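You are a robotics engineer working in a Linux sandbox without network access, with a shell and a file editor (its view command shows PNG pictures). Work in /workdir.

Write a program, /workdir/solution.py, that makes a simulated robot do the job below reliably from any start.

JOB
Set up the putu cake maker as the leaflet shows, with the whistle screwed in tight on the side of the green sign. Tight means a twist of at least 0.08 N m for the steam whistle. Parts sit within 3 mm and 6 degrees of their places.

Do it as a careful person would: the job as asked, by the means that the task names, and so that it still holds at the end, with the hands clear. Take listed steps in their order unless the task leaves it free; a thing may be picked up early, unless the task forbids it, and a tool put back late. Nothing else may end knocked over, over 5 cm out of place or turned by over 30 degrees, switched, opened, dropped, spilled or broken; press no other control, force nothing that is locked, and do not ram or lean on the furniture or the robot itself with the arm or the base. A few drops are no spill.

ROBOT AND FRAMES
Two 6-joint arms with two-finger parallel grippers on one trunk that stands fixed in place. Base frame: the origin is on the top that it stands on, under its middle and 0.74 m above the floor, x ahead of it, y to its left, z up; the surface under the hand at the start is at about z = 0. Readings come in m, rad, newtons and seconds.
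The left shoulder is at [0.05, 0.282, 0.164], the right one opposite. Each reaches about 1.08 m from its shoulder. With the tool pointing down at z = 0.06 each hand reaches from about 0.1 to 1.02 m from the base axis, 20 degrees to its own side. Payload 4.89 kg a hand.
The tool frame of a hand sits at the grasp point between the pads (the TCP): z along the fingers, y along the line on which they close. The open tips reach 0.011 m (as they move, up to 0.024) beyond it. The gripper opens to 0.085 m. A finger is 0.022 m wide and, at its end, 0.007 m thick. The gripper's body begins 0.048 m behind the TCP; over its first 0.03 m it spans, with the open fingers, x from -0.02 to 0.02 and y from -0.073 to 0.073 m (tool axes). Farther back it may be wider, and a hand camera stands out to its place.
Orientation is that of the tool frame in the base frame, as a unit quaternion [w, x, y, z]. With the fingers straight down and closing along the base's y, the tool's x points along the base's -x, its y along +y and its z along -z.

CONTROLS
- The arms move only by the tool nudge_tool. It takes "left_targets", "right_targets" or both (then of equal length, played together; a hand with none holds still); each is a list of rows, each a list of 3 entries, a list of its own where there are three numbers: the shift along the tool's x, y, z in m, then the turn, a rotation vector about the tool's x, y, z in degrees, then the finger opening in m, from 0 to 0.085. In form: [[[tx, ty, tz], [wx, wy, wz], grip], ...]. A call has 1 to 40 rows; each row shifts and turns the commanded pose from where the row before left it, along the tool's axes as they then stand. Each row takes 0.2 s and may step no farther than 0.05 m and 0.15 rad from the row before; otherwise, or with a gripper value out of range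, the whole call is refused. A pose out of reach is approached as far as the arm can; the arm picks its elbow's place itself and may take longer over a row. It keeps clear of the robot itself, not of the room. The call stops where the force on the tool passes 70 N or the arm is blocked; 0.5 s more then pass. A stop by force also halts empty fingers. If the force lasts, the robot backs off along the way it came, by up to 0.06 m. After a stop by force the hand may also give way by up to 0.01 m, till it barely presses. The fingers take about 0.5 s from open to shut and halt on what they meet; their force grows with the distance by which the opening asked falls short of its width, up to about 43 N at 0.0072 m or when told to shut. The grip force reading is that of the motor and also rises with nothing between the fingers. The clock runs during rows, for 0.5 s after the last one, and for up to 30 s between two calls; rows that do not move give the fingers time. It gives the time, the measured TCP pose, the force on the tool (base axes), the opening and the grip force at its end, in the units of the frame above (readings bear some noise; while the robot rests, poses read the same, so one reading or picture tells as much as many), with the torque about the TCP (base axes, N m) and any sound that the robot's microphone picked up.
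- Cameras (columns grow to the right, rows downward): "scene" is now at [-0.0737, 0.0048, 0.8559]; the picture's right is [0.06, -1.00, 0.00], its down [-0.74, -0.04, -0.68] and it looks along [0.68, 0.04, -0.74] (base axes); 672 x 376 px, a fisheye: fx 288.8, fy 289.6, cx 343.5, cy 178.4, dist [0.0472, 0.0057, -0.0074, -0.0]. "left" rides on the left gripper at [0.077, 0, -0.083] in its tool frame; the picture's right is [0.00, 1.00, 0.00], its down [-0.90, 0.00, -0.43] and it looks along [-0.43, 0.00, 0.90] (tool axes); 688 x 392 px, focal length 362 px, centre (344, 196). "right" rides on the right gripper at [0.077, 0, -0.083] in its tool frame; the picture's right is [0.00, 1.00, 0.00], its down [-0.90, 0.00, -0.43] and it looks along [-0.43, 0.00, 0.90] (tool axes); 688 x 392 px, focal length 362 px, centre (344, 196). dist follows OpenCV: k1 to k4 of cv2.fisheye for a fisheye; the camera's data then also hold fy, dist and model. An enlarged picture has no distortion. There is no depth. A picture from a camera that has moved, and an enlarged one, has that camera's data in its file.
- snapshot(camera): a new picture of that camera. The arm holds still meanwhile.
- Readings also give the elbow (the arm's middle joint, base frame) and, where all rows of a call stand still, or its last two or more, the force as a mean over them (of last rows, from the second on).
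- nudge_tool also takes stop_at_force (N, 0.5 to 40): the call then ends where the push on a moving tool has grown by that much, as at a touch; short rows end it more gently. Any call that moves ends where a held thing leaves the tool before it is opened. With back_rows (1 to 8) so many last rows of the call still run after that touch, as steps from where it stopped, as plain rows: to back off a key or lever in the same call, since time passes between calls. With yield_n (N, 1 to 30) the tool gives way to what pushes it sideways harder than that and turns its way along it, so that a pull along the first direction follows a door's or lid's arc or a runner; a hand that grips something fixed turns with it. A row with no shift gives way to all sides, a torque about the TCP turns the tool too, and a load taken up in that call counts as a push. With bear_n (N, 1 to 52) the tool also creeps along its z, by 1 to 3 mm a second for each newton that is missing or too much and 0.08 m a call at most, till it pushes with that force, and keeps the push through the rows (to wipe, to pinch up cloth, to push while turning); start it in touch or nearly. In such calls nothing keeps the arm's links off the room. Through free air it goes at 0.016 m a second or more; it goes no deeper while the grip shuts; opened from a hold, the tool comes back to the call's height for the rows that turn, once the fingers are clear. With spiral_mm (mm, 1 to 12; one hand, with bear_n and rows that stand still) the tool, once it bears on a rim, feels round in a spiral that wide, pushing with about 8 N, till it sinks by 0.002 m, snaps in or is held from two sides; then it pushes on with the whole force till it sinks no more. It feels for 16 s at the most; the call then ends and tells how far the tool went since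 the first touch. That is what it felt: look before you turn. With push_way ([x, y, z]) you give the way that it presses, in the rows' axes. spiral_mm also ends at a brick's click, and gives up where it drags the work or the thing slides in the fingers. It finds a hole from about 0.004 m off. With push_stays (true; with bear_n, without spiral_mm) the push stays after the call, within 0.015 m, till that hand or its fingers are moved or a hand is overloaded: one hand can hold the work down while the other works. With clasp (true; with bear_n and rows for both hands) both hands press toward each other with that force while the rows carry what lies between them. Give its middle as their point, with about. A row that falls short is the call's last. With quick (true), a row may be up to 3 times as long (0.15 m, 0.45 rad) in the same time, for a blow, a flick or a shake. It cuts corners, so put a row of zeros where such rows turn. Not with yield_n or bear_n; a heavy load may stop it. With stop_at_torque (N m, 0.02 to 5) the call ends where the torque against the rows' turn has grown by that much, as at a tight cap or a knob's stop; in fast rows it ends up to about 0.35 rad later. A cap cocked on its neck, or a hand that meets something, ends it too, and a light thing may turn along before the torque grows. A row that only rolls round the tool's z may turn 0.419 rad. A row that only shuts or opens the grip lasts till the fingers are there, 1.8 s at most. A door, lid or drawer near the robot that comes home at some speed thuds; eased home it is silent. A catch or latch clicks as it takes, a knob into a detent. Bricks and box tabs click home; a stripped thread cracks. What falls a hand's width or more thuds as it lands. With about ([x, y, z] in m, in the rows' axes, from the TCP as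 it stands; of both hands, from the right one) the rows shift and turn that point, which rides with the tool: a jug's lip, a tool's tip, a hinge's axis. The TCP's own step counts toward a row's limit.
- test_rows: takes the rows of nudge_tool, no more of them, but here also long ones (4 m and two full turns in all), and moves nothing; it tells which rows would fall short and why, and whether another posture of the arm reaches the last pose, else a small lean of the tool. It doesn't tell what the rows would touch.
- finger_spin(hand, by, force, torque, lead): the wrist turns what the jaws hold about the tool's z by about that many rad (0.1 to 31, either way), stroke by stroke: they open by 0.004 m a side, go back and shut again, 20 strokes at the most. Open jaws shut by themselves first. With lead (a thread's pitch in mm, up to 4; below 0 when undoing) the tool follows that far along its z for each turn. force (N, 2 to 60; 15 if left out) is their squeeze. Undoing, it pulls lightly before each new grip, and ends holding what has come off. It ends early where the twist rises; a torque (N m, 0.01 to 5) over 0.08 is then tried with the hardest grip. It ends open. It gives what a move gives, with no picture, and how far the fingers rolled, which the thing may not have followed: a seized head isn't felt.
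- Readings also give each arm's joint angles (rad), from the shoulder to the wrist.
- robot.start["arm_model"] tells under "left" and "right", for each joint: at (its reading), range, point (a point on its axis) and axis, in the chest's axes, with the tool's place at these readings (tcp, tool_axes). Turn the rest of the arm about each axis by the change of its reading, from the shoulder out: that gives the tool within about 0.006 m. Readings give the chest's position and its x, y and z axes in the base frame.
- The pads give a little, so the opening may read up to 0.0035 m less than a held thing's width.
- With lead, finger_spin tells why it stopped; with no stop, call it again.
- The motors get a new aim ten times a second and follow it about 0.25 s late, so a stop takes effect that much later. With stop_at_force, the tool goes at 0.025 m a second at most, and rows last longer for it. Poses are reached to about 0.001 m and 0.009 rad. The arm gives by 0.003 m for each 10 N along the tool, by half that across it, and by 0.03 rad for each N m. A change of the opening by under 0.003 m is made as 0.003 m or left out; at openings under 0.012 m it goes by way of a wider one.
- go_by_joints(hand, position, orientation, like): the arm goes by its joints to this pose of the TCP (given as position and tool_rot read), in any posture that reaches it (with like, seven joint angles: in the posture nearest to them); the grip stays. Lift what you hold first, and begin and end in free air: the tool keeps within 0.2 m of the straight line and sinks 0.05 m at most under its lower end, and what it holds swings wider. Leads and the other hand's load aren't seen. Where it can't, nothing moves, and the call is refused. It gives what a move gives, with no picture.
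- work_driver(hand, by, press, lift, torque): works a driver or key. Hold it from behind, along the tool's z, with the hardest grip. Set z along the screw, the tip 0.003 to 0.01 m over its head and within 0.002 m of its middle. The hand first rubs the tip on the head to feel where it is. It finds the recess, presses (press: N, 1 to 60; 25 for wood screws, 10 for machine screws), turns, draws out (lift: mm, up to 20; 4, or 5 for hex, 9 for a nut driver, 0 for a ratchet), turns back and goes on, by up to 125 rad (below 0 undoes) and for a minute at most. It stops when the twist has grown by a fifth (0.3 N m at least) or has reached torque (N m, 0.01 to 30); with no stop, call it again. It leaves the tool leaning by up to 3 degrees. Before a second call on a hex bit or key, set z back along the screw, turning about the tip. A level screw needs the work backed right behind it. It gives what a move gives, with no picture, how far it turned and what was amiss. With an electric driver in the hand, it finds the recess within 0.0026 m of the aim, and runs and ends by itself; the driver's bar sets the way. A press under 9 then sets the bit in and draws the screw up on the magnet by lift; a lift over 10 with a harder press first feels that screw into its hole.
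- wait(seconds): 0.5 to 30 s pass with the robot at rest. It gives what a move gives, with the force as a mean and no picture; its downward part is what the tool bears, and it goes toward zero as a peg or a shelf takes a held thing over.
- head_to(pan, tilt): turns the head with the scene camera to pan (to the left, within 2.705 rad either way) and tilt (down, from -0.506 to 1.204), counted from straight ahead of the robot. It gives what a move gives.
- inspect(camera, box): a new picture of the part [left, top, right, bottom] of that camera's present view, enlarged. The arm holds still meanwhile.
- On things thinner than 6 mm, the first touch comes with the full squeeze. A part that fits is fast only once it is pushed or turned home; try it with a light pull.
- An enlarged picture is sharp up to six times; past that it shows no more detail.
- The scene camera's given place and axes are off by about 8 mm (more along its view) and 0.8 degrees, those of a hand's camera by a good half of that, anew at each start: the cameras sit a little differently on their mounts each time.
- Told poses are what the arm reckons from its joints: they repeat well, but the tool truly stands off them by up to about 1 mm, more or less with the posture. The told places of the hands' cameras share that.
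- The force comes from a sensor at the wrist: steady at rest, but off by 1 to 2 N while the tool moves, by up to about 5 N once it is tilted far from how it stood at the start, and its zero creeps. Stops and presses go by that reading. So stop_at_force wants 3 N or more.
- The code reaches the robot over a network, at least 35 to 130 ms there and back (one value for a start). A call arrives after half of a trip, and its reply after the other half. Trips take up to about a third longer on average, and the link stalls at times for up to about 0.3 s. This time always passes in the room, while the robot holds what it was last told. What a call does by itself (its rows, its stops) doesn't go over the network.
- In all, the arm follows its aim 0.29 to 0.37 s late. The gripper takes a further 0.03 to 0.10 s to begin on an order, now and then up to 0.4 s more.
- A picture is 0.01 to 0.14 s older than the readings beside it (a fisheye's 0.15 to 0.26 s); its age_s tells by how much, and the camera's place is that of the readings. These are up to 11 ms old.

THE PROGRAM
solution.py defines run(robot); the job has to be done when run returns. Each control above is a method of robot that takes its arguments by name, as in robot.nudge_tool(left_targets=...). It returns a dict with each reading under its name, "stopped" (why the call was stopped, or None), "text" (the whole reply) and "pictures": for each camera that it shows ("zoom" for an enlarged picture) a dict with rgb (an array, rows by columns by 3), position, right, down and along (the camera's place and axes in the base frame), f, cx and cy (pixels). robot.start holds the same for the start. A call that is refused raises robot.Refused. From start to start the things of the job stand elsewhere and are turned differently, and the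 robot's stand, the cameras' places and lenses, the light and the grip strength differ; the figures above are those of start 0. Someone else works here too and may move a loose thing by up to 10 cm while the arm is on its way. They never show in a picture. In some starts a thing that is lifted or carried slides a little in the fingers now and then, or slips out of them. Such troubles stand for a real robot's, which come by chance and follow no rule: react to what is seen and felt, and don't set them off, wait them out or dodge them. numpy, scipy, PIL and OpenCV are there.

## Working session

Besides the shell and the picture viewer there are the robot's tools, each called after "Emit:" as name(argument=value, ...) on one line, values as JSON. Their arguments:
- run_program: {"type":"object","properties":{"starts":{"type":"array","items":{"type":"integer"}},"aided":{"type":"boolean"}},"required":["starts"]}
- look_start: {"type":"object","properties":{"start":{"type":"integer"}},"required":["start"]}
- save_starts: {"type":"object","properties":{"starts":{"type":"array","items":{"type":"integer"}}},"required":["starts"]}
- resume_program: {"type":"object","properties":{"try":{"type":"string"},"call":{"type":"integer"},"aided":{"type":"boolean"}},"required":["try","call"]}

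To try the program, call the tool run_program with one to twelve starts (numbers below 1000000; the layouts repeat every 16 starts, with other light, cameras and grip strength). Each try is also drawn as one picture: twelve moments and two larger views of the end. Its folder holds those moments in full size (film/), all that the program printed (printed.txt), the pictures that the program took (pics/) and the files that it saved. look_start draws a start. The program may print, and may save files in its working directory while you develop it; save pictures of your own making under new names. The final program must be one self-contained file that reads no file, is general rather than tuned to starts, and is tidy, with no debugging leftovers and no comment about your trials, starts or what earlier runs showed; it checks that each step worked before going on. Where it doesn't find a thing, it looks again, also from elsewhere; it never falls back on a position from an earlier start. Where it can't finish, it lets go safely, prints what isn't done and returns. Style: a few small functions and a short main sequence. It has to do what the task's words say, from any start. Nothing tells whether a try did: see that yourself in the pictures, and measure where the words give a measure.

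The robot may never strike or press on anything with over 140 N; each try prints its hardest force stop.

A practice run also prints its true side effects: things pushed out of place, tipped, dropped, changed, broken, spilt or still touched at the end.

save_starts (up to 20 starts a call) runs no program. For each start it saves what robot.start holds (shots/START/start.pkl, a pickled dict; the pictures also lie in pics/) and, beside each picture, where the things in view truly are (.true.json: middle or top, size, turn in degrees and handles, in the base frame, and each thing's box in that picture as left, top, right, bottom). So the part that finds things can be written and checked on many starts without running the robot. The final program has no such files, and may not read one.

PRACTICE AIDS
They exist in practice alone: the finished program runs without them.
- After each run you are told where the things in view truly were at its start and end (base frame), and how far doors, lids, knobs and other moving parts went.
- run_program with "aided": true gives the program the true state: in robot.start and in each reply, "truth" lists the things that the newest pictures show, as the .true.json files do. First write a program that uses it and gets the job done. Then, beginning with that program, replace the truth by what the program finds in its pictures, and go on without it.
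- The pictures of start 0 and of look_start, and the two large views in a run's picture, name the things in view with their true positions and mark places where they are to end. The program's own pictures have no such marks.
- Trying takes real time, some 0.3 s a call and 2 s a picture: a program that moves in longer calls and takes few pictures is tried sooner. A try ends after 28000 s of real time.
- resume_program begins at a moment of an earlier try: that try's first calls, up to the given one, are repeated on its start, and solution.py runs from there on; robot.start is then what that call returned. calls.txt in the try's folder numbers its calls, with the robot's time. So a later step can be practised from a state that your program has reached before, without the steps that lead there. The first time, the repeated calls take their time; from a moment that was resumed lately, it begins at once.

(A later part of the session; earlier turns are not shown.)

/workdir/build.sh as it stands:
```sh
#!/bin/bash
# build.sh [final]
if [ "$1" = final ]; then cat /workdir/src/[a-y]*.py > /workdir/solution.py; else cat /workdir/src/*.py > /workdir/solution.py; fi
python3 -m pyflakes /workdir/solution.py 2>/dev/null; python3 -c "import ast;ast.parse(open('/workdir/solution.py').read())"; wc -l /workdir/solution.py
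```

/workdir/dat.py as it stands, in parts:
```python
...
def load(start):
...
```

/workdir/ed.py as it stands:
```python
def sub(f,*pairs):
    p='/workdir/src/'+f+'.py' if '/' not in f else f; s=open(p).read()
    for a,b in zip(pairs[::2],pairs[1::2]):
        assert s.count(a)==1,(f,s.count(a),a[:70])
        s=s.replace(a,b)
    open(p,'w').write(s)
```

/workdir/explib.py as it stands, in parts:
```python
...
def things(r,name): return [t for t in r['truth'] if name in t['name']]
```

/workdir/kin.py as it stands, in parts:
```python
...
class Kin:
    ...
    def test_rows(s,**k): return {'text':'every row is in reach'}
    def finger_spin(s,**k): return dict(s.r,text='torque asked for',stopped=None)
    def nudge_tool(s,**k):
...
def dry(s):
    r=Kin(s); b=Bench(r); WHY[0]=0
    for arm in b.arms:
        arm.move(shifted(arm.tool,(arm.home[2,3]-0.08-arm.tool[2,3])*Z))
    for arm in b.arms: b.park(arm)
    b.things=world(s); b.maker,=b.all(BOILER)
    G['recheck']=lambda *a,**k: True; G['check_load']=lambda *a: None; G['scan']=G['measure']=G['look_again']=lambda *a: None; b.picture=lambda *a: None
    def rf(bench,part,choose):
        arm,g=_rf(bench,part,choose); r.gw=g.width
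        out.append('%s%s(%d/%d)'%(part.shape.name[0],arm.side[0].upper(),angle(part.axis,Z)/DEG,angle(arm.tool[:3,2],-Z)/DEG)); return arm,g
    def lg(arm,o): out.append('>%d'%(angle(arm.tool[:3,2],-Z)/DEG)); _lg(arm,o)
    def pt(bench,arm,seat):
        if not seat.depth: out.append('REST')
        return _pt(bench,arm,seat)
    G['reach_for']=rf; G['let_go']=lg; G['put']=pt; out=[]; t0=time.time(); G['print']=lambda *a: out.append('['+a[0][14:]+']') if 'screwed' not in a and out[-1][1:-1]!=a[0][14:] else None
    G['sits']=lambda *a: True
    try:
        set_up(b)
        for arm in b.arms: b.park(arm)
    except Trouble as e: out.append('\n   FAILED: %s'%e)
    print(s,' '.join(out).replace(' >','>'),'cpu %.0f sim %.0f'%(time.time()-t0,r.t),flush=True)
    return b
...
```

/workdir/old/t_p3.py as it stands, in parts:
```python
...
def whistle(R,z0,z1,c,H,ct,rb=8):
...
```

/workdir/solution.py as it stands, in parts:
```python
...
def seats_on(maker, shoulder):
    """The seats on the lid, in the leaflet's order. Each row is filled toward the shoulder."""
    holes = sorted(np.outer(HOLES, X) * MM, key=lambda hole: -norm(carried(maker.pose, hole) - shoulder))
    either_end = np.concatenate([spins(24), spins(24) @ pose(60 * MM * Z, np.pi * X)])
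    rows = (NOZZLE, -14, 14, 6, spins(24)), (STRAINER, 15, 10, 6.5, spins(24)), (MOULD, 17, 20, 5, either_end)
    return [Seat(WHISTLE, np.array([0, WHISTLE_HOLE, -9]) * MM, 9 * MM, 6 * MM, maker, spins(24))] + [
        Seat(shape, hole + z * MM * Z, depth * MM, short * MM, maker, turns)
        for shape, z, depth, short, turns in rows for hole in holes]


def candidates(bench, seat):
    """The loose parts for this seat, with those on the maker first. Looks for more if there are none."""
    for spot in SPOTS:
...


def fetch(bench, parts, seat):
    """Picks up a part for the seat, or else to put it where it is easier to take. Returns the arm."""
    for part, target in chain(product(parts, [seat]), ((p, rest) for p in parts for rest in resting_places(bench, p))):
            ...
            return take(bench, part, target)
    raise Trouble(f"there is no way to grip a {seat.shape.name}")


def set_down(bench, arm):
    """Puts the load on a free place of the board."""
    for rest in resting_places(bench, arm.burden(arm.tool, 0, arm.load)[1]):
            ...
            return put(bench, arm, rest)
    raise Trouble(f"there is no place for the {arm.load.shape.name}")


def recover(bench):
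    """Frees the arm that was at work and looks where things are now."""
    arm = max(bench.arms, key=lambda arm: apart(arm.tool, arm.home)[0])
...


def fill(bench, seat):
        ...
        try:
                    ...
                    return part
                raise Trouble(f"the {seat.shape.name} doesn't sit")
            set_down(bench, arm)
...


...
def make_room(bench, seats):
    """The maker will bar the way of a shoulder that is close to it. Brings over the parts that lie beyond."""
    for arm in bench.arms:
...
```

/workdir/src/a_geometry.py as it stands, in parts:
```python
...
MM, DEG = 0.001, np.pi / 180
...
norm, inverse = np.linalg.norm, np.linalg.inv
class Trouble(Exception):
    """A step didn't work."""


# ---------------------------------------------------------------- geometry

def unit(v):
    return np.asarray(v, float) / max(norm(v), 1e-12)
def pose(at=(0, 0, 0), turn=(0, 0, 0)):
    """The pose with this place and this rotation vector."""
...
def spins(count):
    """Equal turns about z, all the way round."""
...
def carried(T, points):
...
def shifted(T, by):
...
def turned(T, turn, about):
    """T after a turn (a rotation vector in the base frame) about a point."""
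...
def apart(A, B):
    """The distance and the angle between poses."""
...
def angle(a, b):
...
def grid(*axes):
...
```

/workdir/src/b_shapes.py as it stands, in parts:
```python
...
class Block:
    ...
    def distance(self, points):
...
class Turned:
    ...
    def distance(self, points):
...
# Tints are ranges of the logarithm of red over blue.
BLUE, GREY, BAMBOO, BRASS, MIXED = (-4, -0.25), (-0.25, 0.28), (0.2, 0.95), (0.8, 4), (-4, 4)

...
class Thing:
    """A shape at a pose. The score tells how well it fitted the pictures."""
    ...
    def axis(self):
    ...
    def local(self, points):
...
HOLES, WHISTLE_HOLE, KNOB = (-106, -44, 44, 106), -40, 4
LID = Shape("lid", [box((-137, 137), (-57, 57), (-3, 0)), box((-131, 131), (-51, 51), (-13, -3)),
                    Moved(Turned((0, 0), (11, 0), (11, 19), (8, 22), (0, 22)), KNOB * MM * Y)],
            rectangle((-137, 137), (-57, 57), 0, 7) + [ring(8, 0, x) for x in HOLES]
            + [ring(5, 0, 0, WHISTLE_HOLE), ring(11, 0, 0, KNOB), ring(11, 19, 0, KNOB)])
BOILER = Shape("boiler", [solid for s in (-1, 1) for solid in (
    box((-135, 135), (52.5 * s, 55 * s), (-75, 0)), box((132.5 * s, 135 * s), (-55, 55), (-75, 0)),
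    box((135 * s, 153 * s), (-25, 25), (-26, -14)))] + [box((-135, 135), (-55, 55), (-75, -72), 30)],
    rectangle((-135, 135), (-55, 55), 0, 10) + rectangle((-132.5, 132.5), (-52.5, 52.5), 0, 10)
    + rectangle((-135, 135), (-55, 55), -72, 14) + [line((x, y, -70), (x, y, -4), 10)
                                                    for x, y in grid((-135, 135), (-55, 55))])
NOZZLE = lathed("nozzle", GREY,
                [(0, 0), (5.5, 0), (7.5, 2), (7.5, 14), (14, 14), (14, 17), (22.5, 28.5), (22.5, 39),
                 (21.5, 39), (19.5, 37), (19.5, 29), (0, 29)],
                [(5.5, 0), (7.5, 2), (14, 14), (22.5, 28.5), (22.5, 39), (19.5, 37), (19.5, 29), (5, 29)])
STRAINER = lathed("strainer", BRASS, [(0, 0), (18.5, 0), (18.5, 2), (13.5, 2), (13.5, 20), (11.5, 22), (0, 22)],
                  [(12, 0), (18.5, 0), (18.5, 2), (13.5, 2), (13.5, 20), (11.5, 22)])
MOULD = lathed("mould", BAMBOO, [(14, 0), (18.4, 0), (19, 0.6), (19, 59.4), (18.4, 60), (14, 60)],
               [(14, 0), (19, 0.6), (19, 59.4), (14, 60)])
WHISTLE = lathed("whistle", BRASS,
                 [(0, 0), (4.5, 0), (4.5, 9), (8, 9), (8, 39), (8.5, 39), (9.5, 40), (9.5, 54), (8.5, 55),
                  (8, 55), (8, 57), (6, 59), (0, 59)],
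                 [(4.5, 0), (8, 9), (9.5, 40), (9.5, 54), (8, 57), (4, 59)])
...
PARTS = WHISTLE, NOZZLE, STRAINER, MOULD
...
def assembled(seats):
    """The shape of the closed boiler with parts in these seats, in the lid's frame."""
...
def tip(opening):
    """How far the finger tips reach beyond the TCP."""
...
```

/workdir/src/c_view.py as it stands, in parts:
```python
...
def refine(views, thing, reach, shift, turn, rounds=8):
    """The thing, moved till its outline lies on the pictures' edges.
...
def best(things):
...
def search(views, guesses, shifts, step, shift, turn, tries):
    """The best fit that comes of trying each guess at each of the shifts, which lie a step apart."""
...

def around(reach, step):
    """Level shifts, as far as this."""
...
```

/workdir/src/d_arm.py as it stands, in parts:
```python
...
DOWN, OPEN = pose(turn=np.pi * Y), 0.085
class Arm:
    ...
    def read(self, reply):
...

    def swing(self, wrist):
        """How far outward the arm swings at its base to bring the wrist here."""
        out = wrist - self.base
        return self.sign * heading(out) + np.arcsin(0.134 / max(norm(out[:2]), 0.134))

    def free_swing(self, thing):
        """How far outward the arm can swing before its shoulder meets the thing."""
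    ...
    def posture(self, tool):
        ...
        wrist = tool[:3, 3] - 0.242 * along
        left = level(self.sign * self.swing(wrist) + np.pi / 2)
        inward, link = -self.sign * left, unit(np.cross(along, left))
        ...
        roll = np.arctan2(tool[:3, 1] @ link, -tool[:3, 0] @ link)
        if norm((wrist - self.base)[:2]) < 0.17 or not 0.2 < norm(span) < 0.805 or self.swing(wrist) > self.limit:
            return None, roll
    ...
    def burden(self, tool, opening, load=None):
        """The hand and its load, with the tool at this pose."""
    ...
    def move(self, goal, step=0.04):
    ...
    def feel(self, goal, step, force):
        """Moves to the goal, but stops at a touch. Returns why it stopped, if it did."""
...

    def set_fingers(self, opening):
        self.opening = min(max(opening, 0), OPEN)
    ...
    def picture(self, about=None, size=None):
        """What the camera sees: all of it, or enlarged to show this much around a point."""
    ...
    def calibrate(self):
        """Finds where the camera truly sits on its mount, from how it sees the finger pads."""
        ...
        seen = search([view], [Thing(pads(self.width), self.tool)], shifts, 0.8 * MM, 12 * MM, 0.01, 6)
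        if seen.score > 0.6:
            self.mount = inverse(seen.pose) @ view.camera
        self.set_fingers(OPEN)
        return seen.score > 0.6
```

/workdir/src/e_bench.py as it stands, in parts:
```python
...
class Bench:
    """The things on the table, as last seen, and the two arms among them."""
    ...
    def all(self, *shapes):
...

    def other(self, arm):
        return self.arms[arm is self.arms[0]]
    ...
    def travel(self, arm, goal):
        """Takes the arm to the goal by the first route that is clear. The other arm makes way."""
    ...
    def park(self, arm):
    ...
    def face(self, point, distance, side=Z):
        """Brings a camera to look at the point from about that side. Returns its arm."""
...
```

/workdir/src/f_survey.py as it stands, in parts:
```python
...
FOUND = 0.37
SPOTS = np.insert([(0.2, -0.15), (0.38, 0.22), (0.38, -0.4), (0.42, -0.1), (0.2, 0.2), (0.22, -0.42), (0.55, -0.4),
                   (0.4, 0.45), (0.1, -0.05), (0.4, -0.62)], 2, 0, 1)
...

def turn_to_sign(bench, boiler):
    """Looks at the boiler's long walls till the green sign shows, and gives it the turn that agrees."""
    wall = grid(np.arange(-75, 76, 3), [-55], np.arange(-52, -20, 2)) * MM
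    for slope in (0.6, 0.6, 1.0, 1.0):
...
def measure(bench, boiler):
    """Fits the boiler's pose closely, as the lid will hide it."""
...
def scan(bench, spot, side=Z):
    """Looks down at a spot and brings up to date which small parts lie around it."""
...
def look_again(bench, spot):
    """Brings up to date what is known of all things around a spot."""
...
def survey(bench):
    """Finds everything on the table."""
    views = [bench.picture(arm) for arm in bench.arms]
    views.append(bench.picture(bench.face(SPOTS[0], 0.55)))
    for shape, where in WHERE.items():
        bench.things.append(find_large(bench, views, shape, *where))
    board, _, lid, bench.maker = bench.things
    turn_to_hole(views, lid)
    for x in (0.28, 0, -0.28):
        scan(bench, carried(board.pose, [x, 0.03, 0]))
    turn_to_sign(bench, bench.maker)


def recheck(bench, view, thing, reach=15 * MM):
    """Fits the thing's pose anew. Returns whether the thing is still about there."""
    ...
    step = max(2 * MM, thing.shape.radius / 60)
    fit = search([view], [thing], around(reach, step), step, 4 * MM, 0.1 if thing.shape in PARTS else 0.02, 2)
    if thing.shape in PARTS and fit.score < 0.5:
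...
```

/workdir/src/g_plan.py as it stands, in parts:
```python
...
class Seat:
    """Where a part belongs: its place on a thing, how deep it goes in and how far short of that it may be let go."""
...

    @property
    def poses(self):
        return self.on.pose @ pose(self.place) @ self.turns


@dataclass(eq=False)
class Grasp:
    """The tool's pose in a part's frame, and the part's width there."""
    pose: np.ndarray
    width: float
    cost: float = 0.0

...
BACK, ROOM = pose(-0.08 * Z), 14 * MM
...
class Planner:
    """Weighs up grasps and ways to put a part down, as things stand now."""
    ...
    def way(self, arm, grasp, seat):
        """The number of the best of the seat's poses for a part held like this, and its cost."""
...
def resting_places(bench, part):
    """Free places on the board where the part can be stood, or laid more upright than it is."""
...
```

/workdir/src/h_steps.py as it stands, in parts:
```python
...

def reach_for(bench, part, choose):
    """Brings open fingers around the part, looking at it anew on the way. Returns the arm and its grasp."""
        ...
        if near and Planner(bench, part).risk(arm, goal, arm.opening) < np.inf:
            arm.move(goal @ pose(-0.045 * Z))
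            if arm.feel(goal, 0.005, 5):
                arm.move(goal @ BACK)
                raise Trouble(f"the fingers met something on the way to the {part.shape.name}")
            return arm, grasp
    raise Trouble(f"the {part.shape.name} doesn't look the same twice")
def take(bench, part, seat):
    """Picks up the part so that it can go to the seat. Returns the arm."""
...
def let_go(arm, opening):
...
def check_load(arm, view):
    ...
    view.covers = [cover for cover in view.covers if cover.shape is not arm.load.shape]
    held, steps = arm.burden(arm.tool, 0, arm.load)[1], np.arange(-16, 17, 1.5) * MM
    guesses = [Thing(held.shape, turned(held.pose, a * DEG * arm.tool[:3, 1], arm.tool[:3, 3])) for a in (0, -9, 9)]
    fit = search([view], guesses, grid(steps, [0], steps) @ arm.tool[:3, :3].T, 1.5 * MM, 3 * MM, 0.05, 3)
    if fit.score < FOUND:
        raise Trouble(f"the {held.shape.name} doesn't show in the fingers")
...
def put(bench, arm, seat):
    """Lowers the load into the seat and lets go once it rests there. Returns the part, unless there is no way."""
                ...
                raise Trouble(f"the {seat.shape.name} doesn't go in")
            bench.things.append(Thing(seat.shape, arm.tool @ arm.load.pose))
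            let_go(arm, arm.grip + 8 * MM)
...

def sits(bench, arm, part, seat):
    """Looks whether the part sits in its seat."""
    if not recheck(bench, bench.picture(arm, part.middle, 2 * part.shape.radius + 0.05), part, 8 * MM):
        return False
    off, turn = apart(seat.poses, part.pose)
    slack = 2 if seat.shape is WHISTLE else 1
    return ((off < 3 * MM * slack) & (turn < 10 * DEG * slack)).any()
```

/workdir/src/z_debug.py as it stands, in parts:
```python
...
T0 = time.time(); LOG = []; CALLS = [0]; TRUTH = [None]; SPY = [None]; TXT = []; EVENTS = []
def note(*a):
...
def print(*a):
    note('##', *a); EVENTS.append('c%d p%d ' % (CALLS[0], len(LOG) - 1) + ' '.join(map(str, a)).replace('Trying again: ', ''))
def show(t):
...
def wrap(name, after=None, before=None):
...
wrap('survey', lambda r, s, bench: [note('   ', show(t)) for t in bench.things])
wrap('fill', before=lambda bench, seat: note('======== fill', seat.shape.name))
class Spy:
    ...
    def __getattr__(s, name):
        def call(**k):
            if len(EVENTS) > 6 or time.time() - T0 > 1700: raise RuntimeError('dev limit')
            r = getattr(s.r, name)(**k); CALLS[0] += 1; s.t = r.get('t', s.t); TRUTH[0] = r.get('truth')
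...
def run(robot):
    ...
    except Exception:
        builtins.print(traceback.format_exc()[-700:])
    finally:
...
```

View /workdir/v/a.png

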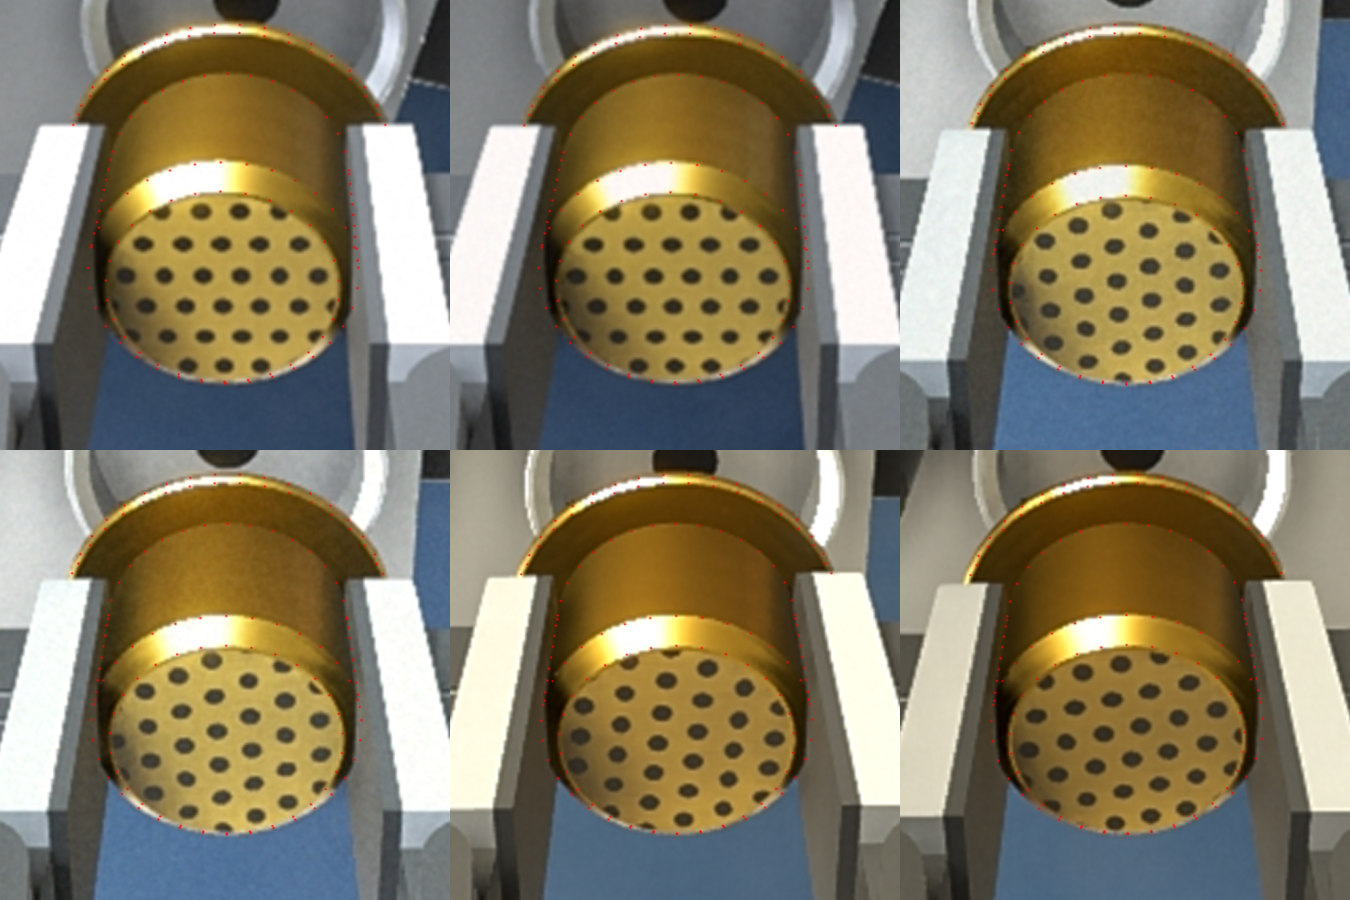

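```bash
cd /workdir && python3 - <<'E'
from ed import sub
sub('a_geometry','''    """A step didn't work."""
''','''    """A step didn't work."""


class Defeat(Exception):
    """The job can't be finished."""
''')
sub('b_shapes','(0.8, 4), (-4, 4)','(0.55, 4), (-4, 4)',
'''(19.5, 37), (19.5, 29), (0, 29)],''','''(19.5, 37), (19.5, 28), (0, 28)],''',
'''(19.5, 37), (19.5, 29), (5, 29)])''','''(19.5, 37), (19.5, 28), (5, 28)])''')
sub('c_view','''def around(reach''','''def track(view, guesses, shifts, step, shift, turn):
    """The best fit of a thing that is most likely still as first guessed."""
    return best([refine([view], guesses[0], step, shift, turn), search([view], guesses, shifts, step, shift, turn, 2)])


def around(reach''')
sub('f_survey','''    fit = search([view], [thing], around(reach, step), step, 4 * MM, 0.1 if thing.shape in PARTS else 0.02, 2)''','''    fit = track(view, [thing], around(reach, step), step, 4 * MM, 0.1 if thing.shape in PARTS else 0.02)''',
'''    views = [bench.picture(arm) for arm in bench.arms]
''','''    bench.things, views = [], [bench.picture(arm) for arm in bench.arms]
''',
'''    board, _, lid, bench.maker = bench.things
''','''    board, _, lid, boiler = bench.things
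''','''    turn_to_sign(bench, bench.maker)
''','''    turn_to_sign(bench, boiler)
    bench.maker = boiler
''')
sub('g_plan','''        return self.on.pose @ pose(self.place) @ self.turns
''','''        return self.on.pose @ pose(self.place) @ self.turns

    def holds(self, part):
        """Whether the part is in the seat, as far as a picture can tell."""
        off = self.on.local(part.middle) - self.place - part.shape.middle
        slack = 2 if self.shape is WHISTLE else 1
        return np.all(np.abs(off) < np.array([2.5, 2.5, 4]) * MM * slack) and (
            apart(self.poses, part.pose)[1].min() < 10 * DEG * slack)
''')
s=open('/workdir/src/h_steps.py').read()
s=s[:s.index('def sits(')]+'''def sits(bench, arm, part, seat):
    """Looks whether the part sits in its seat."""
    view = bench.picture(arm, part.middle, 2 * part.shape.radius + 0.08)
    if seat.shape is not LID:
        recheck(bench, view, seat.on, 6 * MM)
    return recheck(bench, view, part, 8 * MM) and seat.holds(part)


def screw_in(bench, whistle, seat):
    """Grips the whistle in line with its hole and turns it till it is tight."""
    height = seat.on.local(whistle.pose[:3, 3])[2] - seat.place[2] + 33 * MM + tip(19 * MM)
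    planner, grasp = Planner(bench, whistle), Grasp(pose(height * Z) @ DOWN, 19 * MM)
    arm = min(bench.arms, key=lambda arm: planner.way(arm, grasp, seat)[1] - apart(arm.tool, arm.home)[0])
    k, arm.opening = planner.way(arm, grasp, seat)[0], grasp.width + ROOM
    if k is None:
        raise Trouble("there is no way to turn the whistle")
    bench.travel(arm, seat.poses[k] @ grasp.pose @ BACK)
    if not recheck(bench, bench.picture(arm, seat.poses[k][:3, 3], 0.16), seat.on):
        raise Trouble("the maker is no longer where it was")
    close_in(arm, seat.poses[k] @ grasp.pose)
    tight = any(arm.spin() for _ in range(6))
    let_go(arm, grasp.width + ROOM)
    whistle.pose = seat.poses[k]
    if not (sits(bench, arm, whistle, seat) and tight and (whistle.pose - seat.poses[k])[:3, 3] @ seat.on.axis < 2.5 * MM):
        raise Trouble("the whistle isn't screwed home")
'''
open('/workdir/src/h_steps.py','w').write(s)
sub('h_steps','''            arm.move(goal @ pose(-0.045 * Z))
            if arm.feel(goal, 0.005, 5):
                arm.move(goal @ BACK)
                raise Trouble(f"the fingers met something on the way to the {part.shape.name}")
''','''            close_in(arm, goal)
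''','''def reach_for(''','''def close_in(arm, goal):
    """Moves the open fingers forward to the goal, unless they touch something."""
    arm.move(goal @ pose(-0.045 * Z))
    if arm.feel(goal, 0.005, 5):
        arm.move(goal @ BACK)
        raise Trouble("the fingers met something")


def reach_for(''',
'''    fit = search([view], guesses, grid(steps, [0], steps) @ arm.tool[:3, :3].T, 1.5 * MM, 3 * MM, 0.05, 3)
    if fit.score < FOUND:''','''    fit = track(view, guesses, grid(steps, [0], steps) @ arm.tool[:3, :3].T, 1.5 * MM, 3 * MM, 0.05)
    if fit.score < 0.8 * FOUND:''')
sub('d_arm','''    def set_fingers(self''','''    def spin(self):
        """Gives what is between the fingers one turn inward. Returns whether it has come tight."""
        reply = self.robot.finger_spin(hand=self.side, by=2 * np.pi, force=20, torque=0.13, lead=1.5)
        return "torque asked for" in (self.read(reply) or "")

    def set_fingers(self''')
sub('e_bench','''    def other(self, arm):''','''    def set_filled(self, seats):
        """Takes note of which seats on the lid hold their parts."""
        self.filled, self.maker.shape = seats, assembled(seats)
        for arm in self.arms:
            arm.limit = arm.free_swing(self.maker)

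    def holder(self):
        return next((arm for arm in self.arms if arm.load), None)

    def other(self, arm):''')
E
cat > src/i_job.py <<'E'


# ---------------------------------------------------------------- the job

def seats_on(maker, shoulder):
    """The seats on the lid, in the leaflet's order. Each row is filled toward the shoulder."""
    holes = sorted(np.outer(HOLES, X) * MM, key=lambda hole: -norm(carried(maker.pose, hole) - shoulder))
    either_end = np.concatenate([spins(24), spins(24) @ pose(60 * MM * Z, np.pi * X)])
    rows = (NOZZLE, -14, 14, 6, spins(24)), (STRAINER, 14, 11, 7.5, spins(24)), (MOULD, 16, 20, 5, either_end)
    return [Seat(WHISTLE, np.array([0, WHISTLE_HOLE, -9]) * MM, 9 * MM, 6 * MM, maker, spins(24))] + [
        Seat(shape, hole + z * MM * Z, depth * MM, short * MM, maker, turns)
        for shape, z, depth, short, turns in rows for hole in holes]


def candidates(bench, seat):
    """The loose parts for this seat, with those on the maker first. Looks for more if there are none."""
    for side, spot in product((Z, Z - 0.6 * X), [seat.poses[0][:3, 3], *SPOTS]):
        if parts := bench.all(seat.shape):
            return sorted(parts, key=lambda part: (bench.maker.distance(part.middle) > 0.04, part.axis[2] < 0.9,
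                                                   norm(part.middle - seat.poses[0][:3, 3])))
        with suppress(Trouble):
            scan(bench, spot, side)
    raise Defeat(f"a {seat.shape.name} is nowhere in sight")


def fetch(bench, seat):
    """Picks up a part for the seat, or else to put it where it is easier to take. Returns the arm."""
    parts = candidates(bench, seat)
    for part in parts:
        for target in chain([seat], resting_places(bench, part)):
            if Planner(bench, part).grasp(part, target):
                return take(bench, part, target)
    raise Trouble(f"there is no way to grip a {seat.shape.name}")


def set_down(bench, arm):
    """Puts the load on a free place of the board."""
    if not any(put(bench, arm, rest) for rest in resting_places(bench, arm.held)):
        raise Trouble(f"there is no place for the {arm.load.shape.name}")


def fill(bench, seat):
    """Brings a part to the seat, by way of the board if need be, and sees that it sits there. Returns the part."""
    if seat.on.shape is BOILER and not any(map(seat.holds, bench.all(LID))):
        measure(bench, seat.on)
    for _ in range(4):
        if not bench.holder() and (part := next(filter(seat.holds, candidates(bench, seat)), None)):
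            arm = bench.face(part.middle, 0.25)
        else:
            arm = bench.holder() or fetch(bench, seat)
            part = put(bench, arm, seat)
        if part:
            if not sits(bench, arm, part, seat):
                raise Trouble(f"the {seat.shape.name} doesn't sit")
            if seat.shape is WHISTLE:
                screw_in(bench, part, seat)
            return part
        set_down(bench, arm)
    raise Trouble(f"no arm gets the {seat.shape.name} to its place")


def make_room(bench, seats):
    """The maker will bar the way of a shoulder that is close to it. Brings over the parts that lie beyond."""
    if bench.holder():
        set_down(bench, bench.holder())
    for arm in bench.arms:
        limit, last = (arm.free_swing(Thing(assembled(some), bench.maker.pose)) for some in (seats[:-1], seats))
        arm.home = turned(arm.home, arm.sign * min(last - 8 * DEG - arm.swing(arm.home), 0) * Z, arm.base)
        for part in bench.all(NOZZLE, STRAINER, MOULD):
            if arm.swing(shifted(DOWN, part.middle)) > limit - 5 * DEG:
                set_down(bench, take(bench, part, next(resting_places(bench, part))))


def review(bench):
    """Looks at the topmost part in each nozzle's hole, and reopens the seats that it has left."""
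    for seat in bench.filled[::-1]:
        below = [other for other in bench.filled if other is not seat]
        if seat.shape is not WHISTLE and not any(angle(other.place - seat.place, Z) < DEG for other in below):
            part = Thing(seat.shape, seat.poses[0])
            arm = bench.face(bench.maker.pose[:3, 3], 0.35)
            bench.set_filled(below)
            if sits(bench, arm, part, seat):
                bench.set_filled(below + [seat])


def recover(bench):
    """Frees the arm that was at work and looks where things are now."""
    arm = max(bench.arms, key=lambda arm: apart(arm.tool, arm.home)[0])
    spot = carried(arm.tool, 0.05 * Z) * [1, 1, 0]
    arm.move(shifted(arm.tool, 0.04 * Z), 0.015)
    if arm.load and arm.width < arm.grip - 5 * MM:
        bench.things += [Thing(LID, pose(spot + 0.024 * Z))] * (arm.load.shape is LID)
        arm.load = None
    arm.set_fingers(0 if arm.load else OPEN)
    if bench.maker:
        look_again(bench, spot)


def persist(bench, step, *arguments):
    """Takes a step, and after each mishap looks round and takes it again."""
    for bench.mishaps in range(8):
        try:
            return step(bench, *arguments)
        except (Trouble, bench.arms[0].robot.Refused) as trouble:
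            print(f"Mishap: {(reason := trouble)}.")
            with suppress(Trouble):
                recover(bench)
    raise Defeat(reason)


def get_ready(bench):
    """Raises the arms and calibrates their cameras, against another background if need be."""
    for arm in bench.arms:
        arm.move(shifted(arm.tool, (arm.home[2, 3] - 0.08 - arm.tool[2, 3]) * Z))
    for arm in bench.arms:
        bench.travel(arm, arm.home)
        arm.move(arm.home @ pose(turn=0.3 * np.sin(2 * bench.mishaps) * Z))
        arm.calibrate()


def set_up(bench):
    lid = persist(bench, fill, Seat(LID, 3 * MM * Z, 10 * MM, 4.5 * MM, bench.maker, spins(1)))
    bench.things.remove(lid)
    bench.maker.pose = lid.pose
    bench.set_filled([])
    seats = seats_on(bench.maker, bench.arms[1].base)
    persist(bench, make_room, seats)
    for _ in range(3):
        for seat in seats:
            if seat not in bench.filled:
                bench.things.remove(persist(bench, fill, seat))
                bench.set_filled(bench.filled + [seat])
        persist(bench, review)
        if len(bench.filled) == len(seats):
            return
    raise Defeat("the parts don't stay in their places")
E
cat > src/y_run.py <<'E'


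def run(robot):
    bench = Bench(robot)
    try:
        persist(bench, get_ready)
        persist(bench, survey)
        set_up(bench)
        print("The putu cake maker is set up.")
    except Defeat as reason:
        print(f"Not done: {reason}. On the lid so far: {[seat.shape.name for seat in bench.filled]}.")
    for arm in bench.arms:
        with suppress(Trouble):
            if arm.load:
                set_down(bench, arm)
        with suppress(Trouble):
            bench.park(arm)
E
python3 - <<'E'
from ed import sub
sub('d_arm','''    def swing(self, wrist):
        """How far outward the arm swings at its base to bring the wrist here."""
        out = wrist - self.base
''','''    @property
    def held(self):
        return Thing(self.load.shape, self.tool @ self.load.pose)

    def swing(self, tool):
        """How far outward the arm swings at its base for this pose of the tool."""
        out = carried(tool, -0.242 * Z) - self.base
''','self.sign * self.swing(wrist) + np.pi / 2','self.sign * self.swing(tool) + np.pi / 2','self.swing(wrist) > self.limit','self.swing(tool) > self.limit',
'''        if seen.score > 0.6:
            self.mount = inverse(seen.pose) @ view.camera
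        self.set_fingers(OPEN)
        return seen.score > 0.6''','''        self.set_fingers(OPEN)
        if seen.score < 0.6:
            raise Trouble(f"the {self.side} finger pads don't show clearly")
        self.mount = inverse(seen.pose) @ view.camera''')
sub('h_steps','''    held, steps = arm.burden(arm.tool, 0, arm.load)[1], np''','''    held, steps = arm.held, np''',
'''bench.things.append(Thing(seat.shape, arm.tool @ arm.load.pose))''','''bench.things.append(arm.held)''')
sub('z_debug',"replace('Trying again: ', '')","replace('Mishap: ', '')","wrap('fill',","wrap('review', before=lambda bench: note('======== review'))\nwrap('fill',","len(EVENTS) > 6 or time.time() - T0 > 1700","len(EVENTS) > 7 or time.time() - T0 > 2200","traceback.format_exc()[-700:]","traceback.format_exc()[-500:] if 'dev limit' not in traceback.format_exc()[-30:] else 'DEV LIMIT'")
sub('/workdir/kin.py',"text='torque asked for',stopped=None","stopped='torque asked for'","a[0][14:]+']') if 'screwed' not in a and out[-1][1:-1]!=a[0][14:]","a[0][8:]+']') if out[-1][1:-1]!=a[0][8:]","    except Trouble as e: out.append('\\n   FAILED","    except (Trouble,Defeat) as e: out.append('\\n   FAILED")
E
./build.sh; (OMP_NUM_THREADS=1 python3 kin.py 10 > k0.txt 2>&1 & OMP_NUM_THREADS=1 python3 kin.py 14 >k1.txt 2>&1; wait; cat k0.txt k1.txt)
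```

```text
1521 /workdir/solution.py
10 lR(0/0)>0 mR(0/14) REST>14 mR(0/0) REST>0 wR(0/14)>14>0 nR(0/0)>0 nR(5/5)>0 nR(0/0)>0 nL(0/0)>0 sL(0/0)>0 sR(0/0)>0 sL(0/0)>0 sL(0/0)>0 mR(0/0)>0 mR(0/0)>0 mR(0/0)>0 mR(0/0)>0 cpu 40 sim 402
14 lR(0/0)>4 mL(0/0) REST>0 mR(0/14) REST>14 mR(0/0) REST>0 mR(0/0) REST>0 wR(0/14)>11>4 nL(0/0)>4 nL(0/14)>12 nR(48/34)>12 nL(60/25)>43 sL(0/0)>4 sL(0/14) REST>14 sR(0/0)>4 sR(0/0)>4 sL(0/14) REST>14 sR(0/0)>3 mR(0/0)>4 mR(0/0)>4 mR(0/0)>4 mR(0/0)>3 cpu 71 sim 534
```

```bash
cd /workdir && ls && cat build.sh && wc -l src/*
```

```text
ba.pkl
ba0.pkl
ba1.pkl
body.py
body_survey.py
build.sh
cams.pkl
cams2.pkl
dat.py
dev.py
draw.py
ed.py
explib.py
fdat.py
k0.txt
k1.txt
kin.py
large.pkl
mont.py
old
pics
prof
runs
shots
sl.py
solution.py
src
start0
t1.py
t10.py
t11.py
t12.py
t13.py
t14.py
t2.py
t3.py
t4.py
t5.py
t6.py
t7.py
t8.py
t9.py
tm.pkl
v
#!/bin/bash
# build.sh [final]
if [ "$1" = final ]; then cat /workdir/src/[a-y]*.py > /workdir/solution.py; else cat /workdir/src/*.py > /workdir/solution.py; fi
python3 -m pyflakes /workdir/solution.py 2>/dev/null; python3 -c "import ast;ast.parse(open('/workdir/solution.py').read())"; wc -l /workdir/solution.py
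  112 src/a_geometry.py
  274 src/b_shapes.py
  242 src/c_view.py
  157 src/d_arm.py
  118 src/e_bench.py
  138 src/f_survey.py
  114 src/g_plan.py
  120 src/h_steps.py
  136 src/i_job.py
   17 src/y_run.py
   93 src/z_debug.py
 1521 total
```

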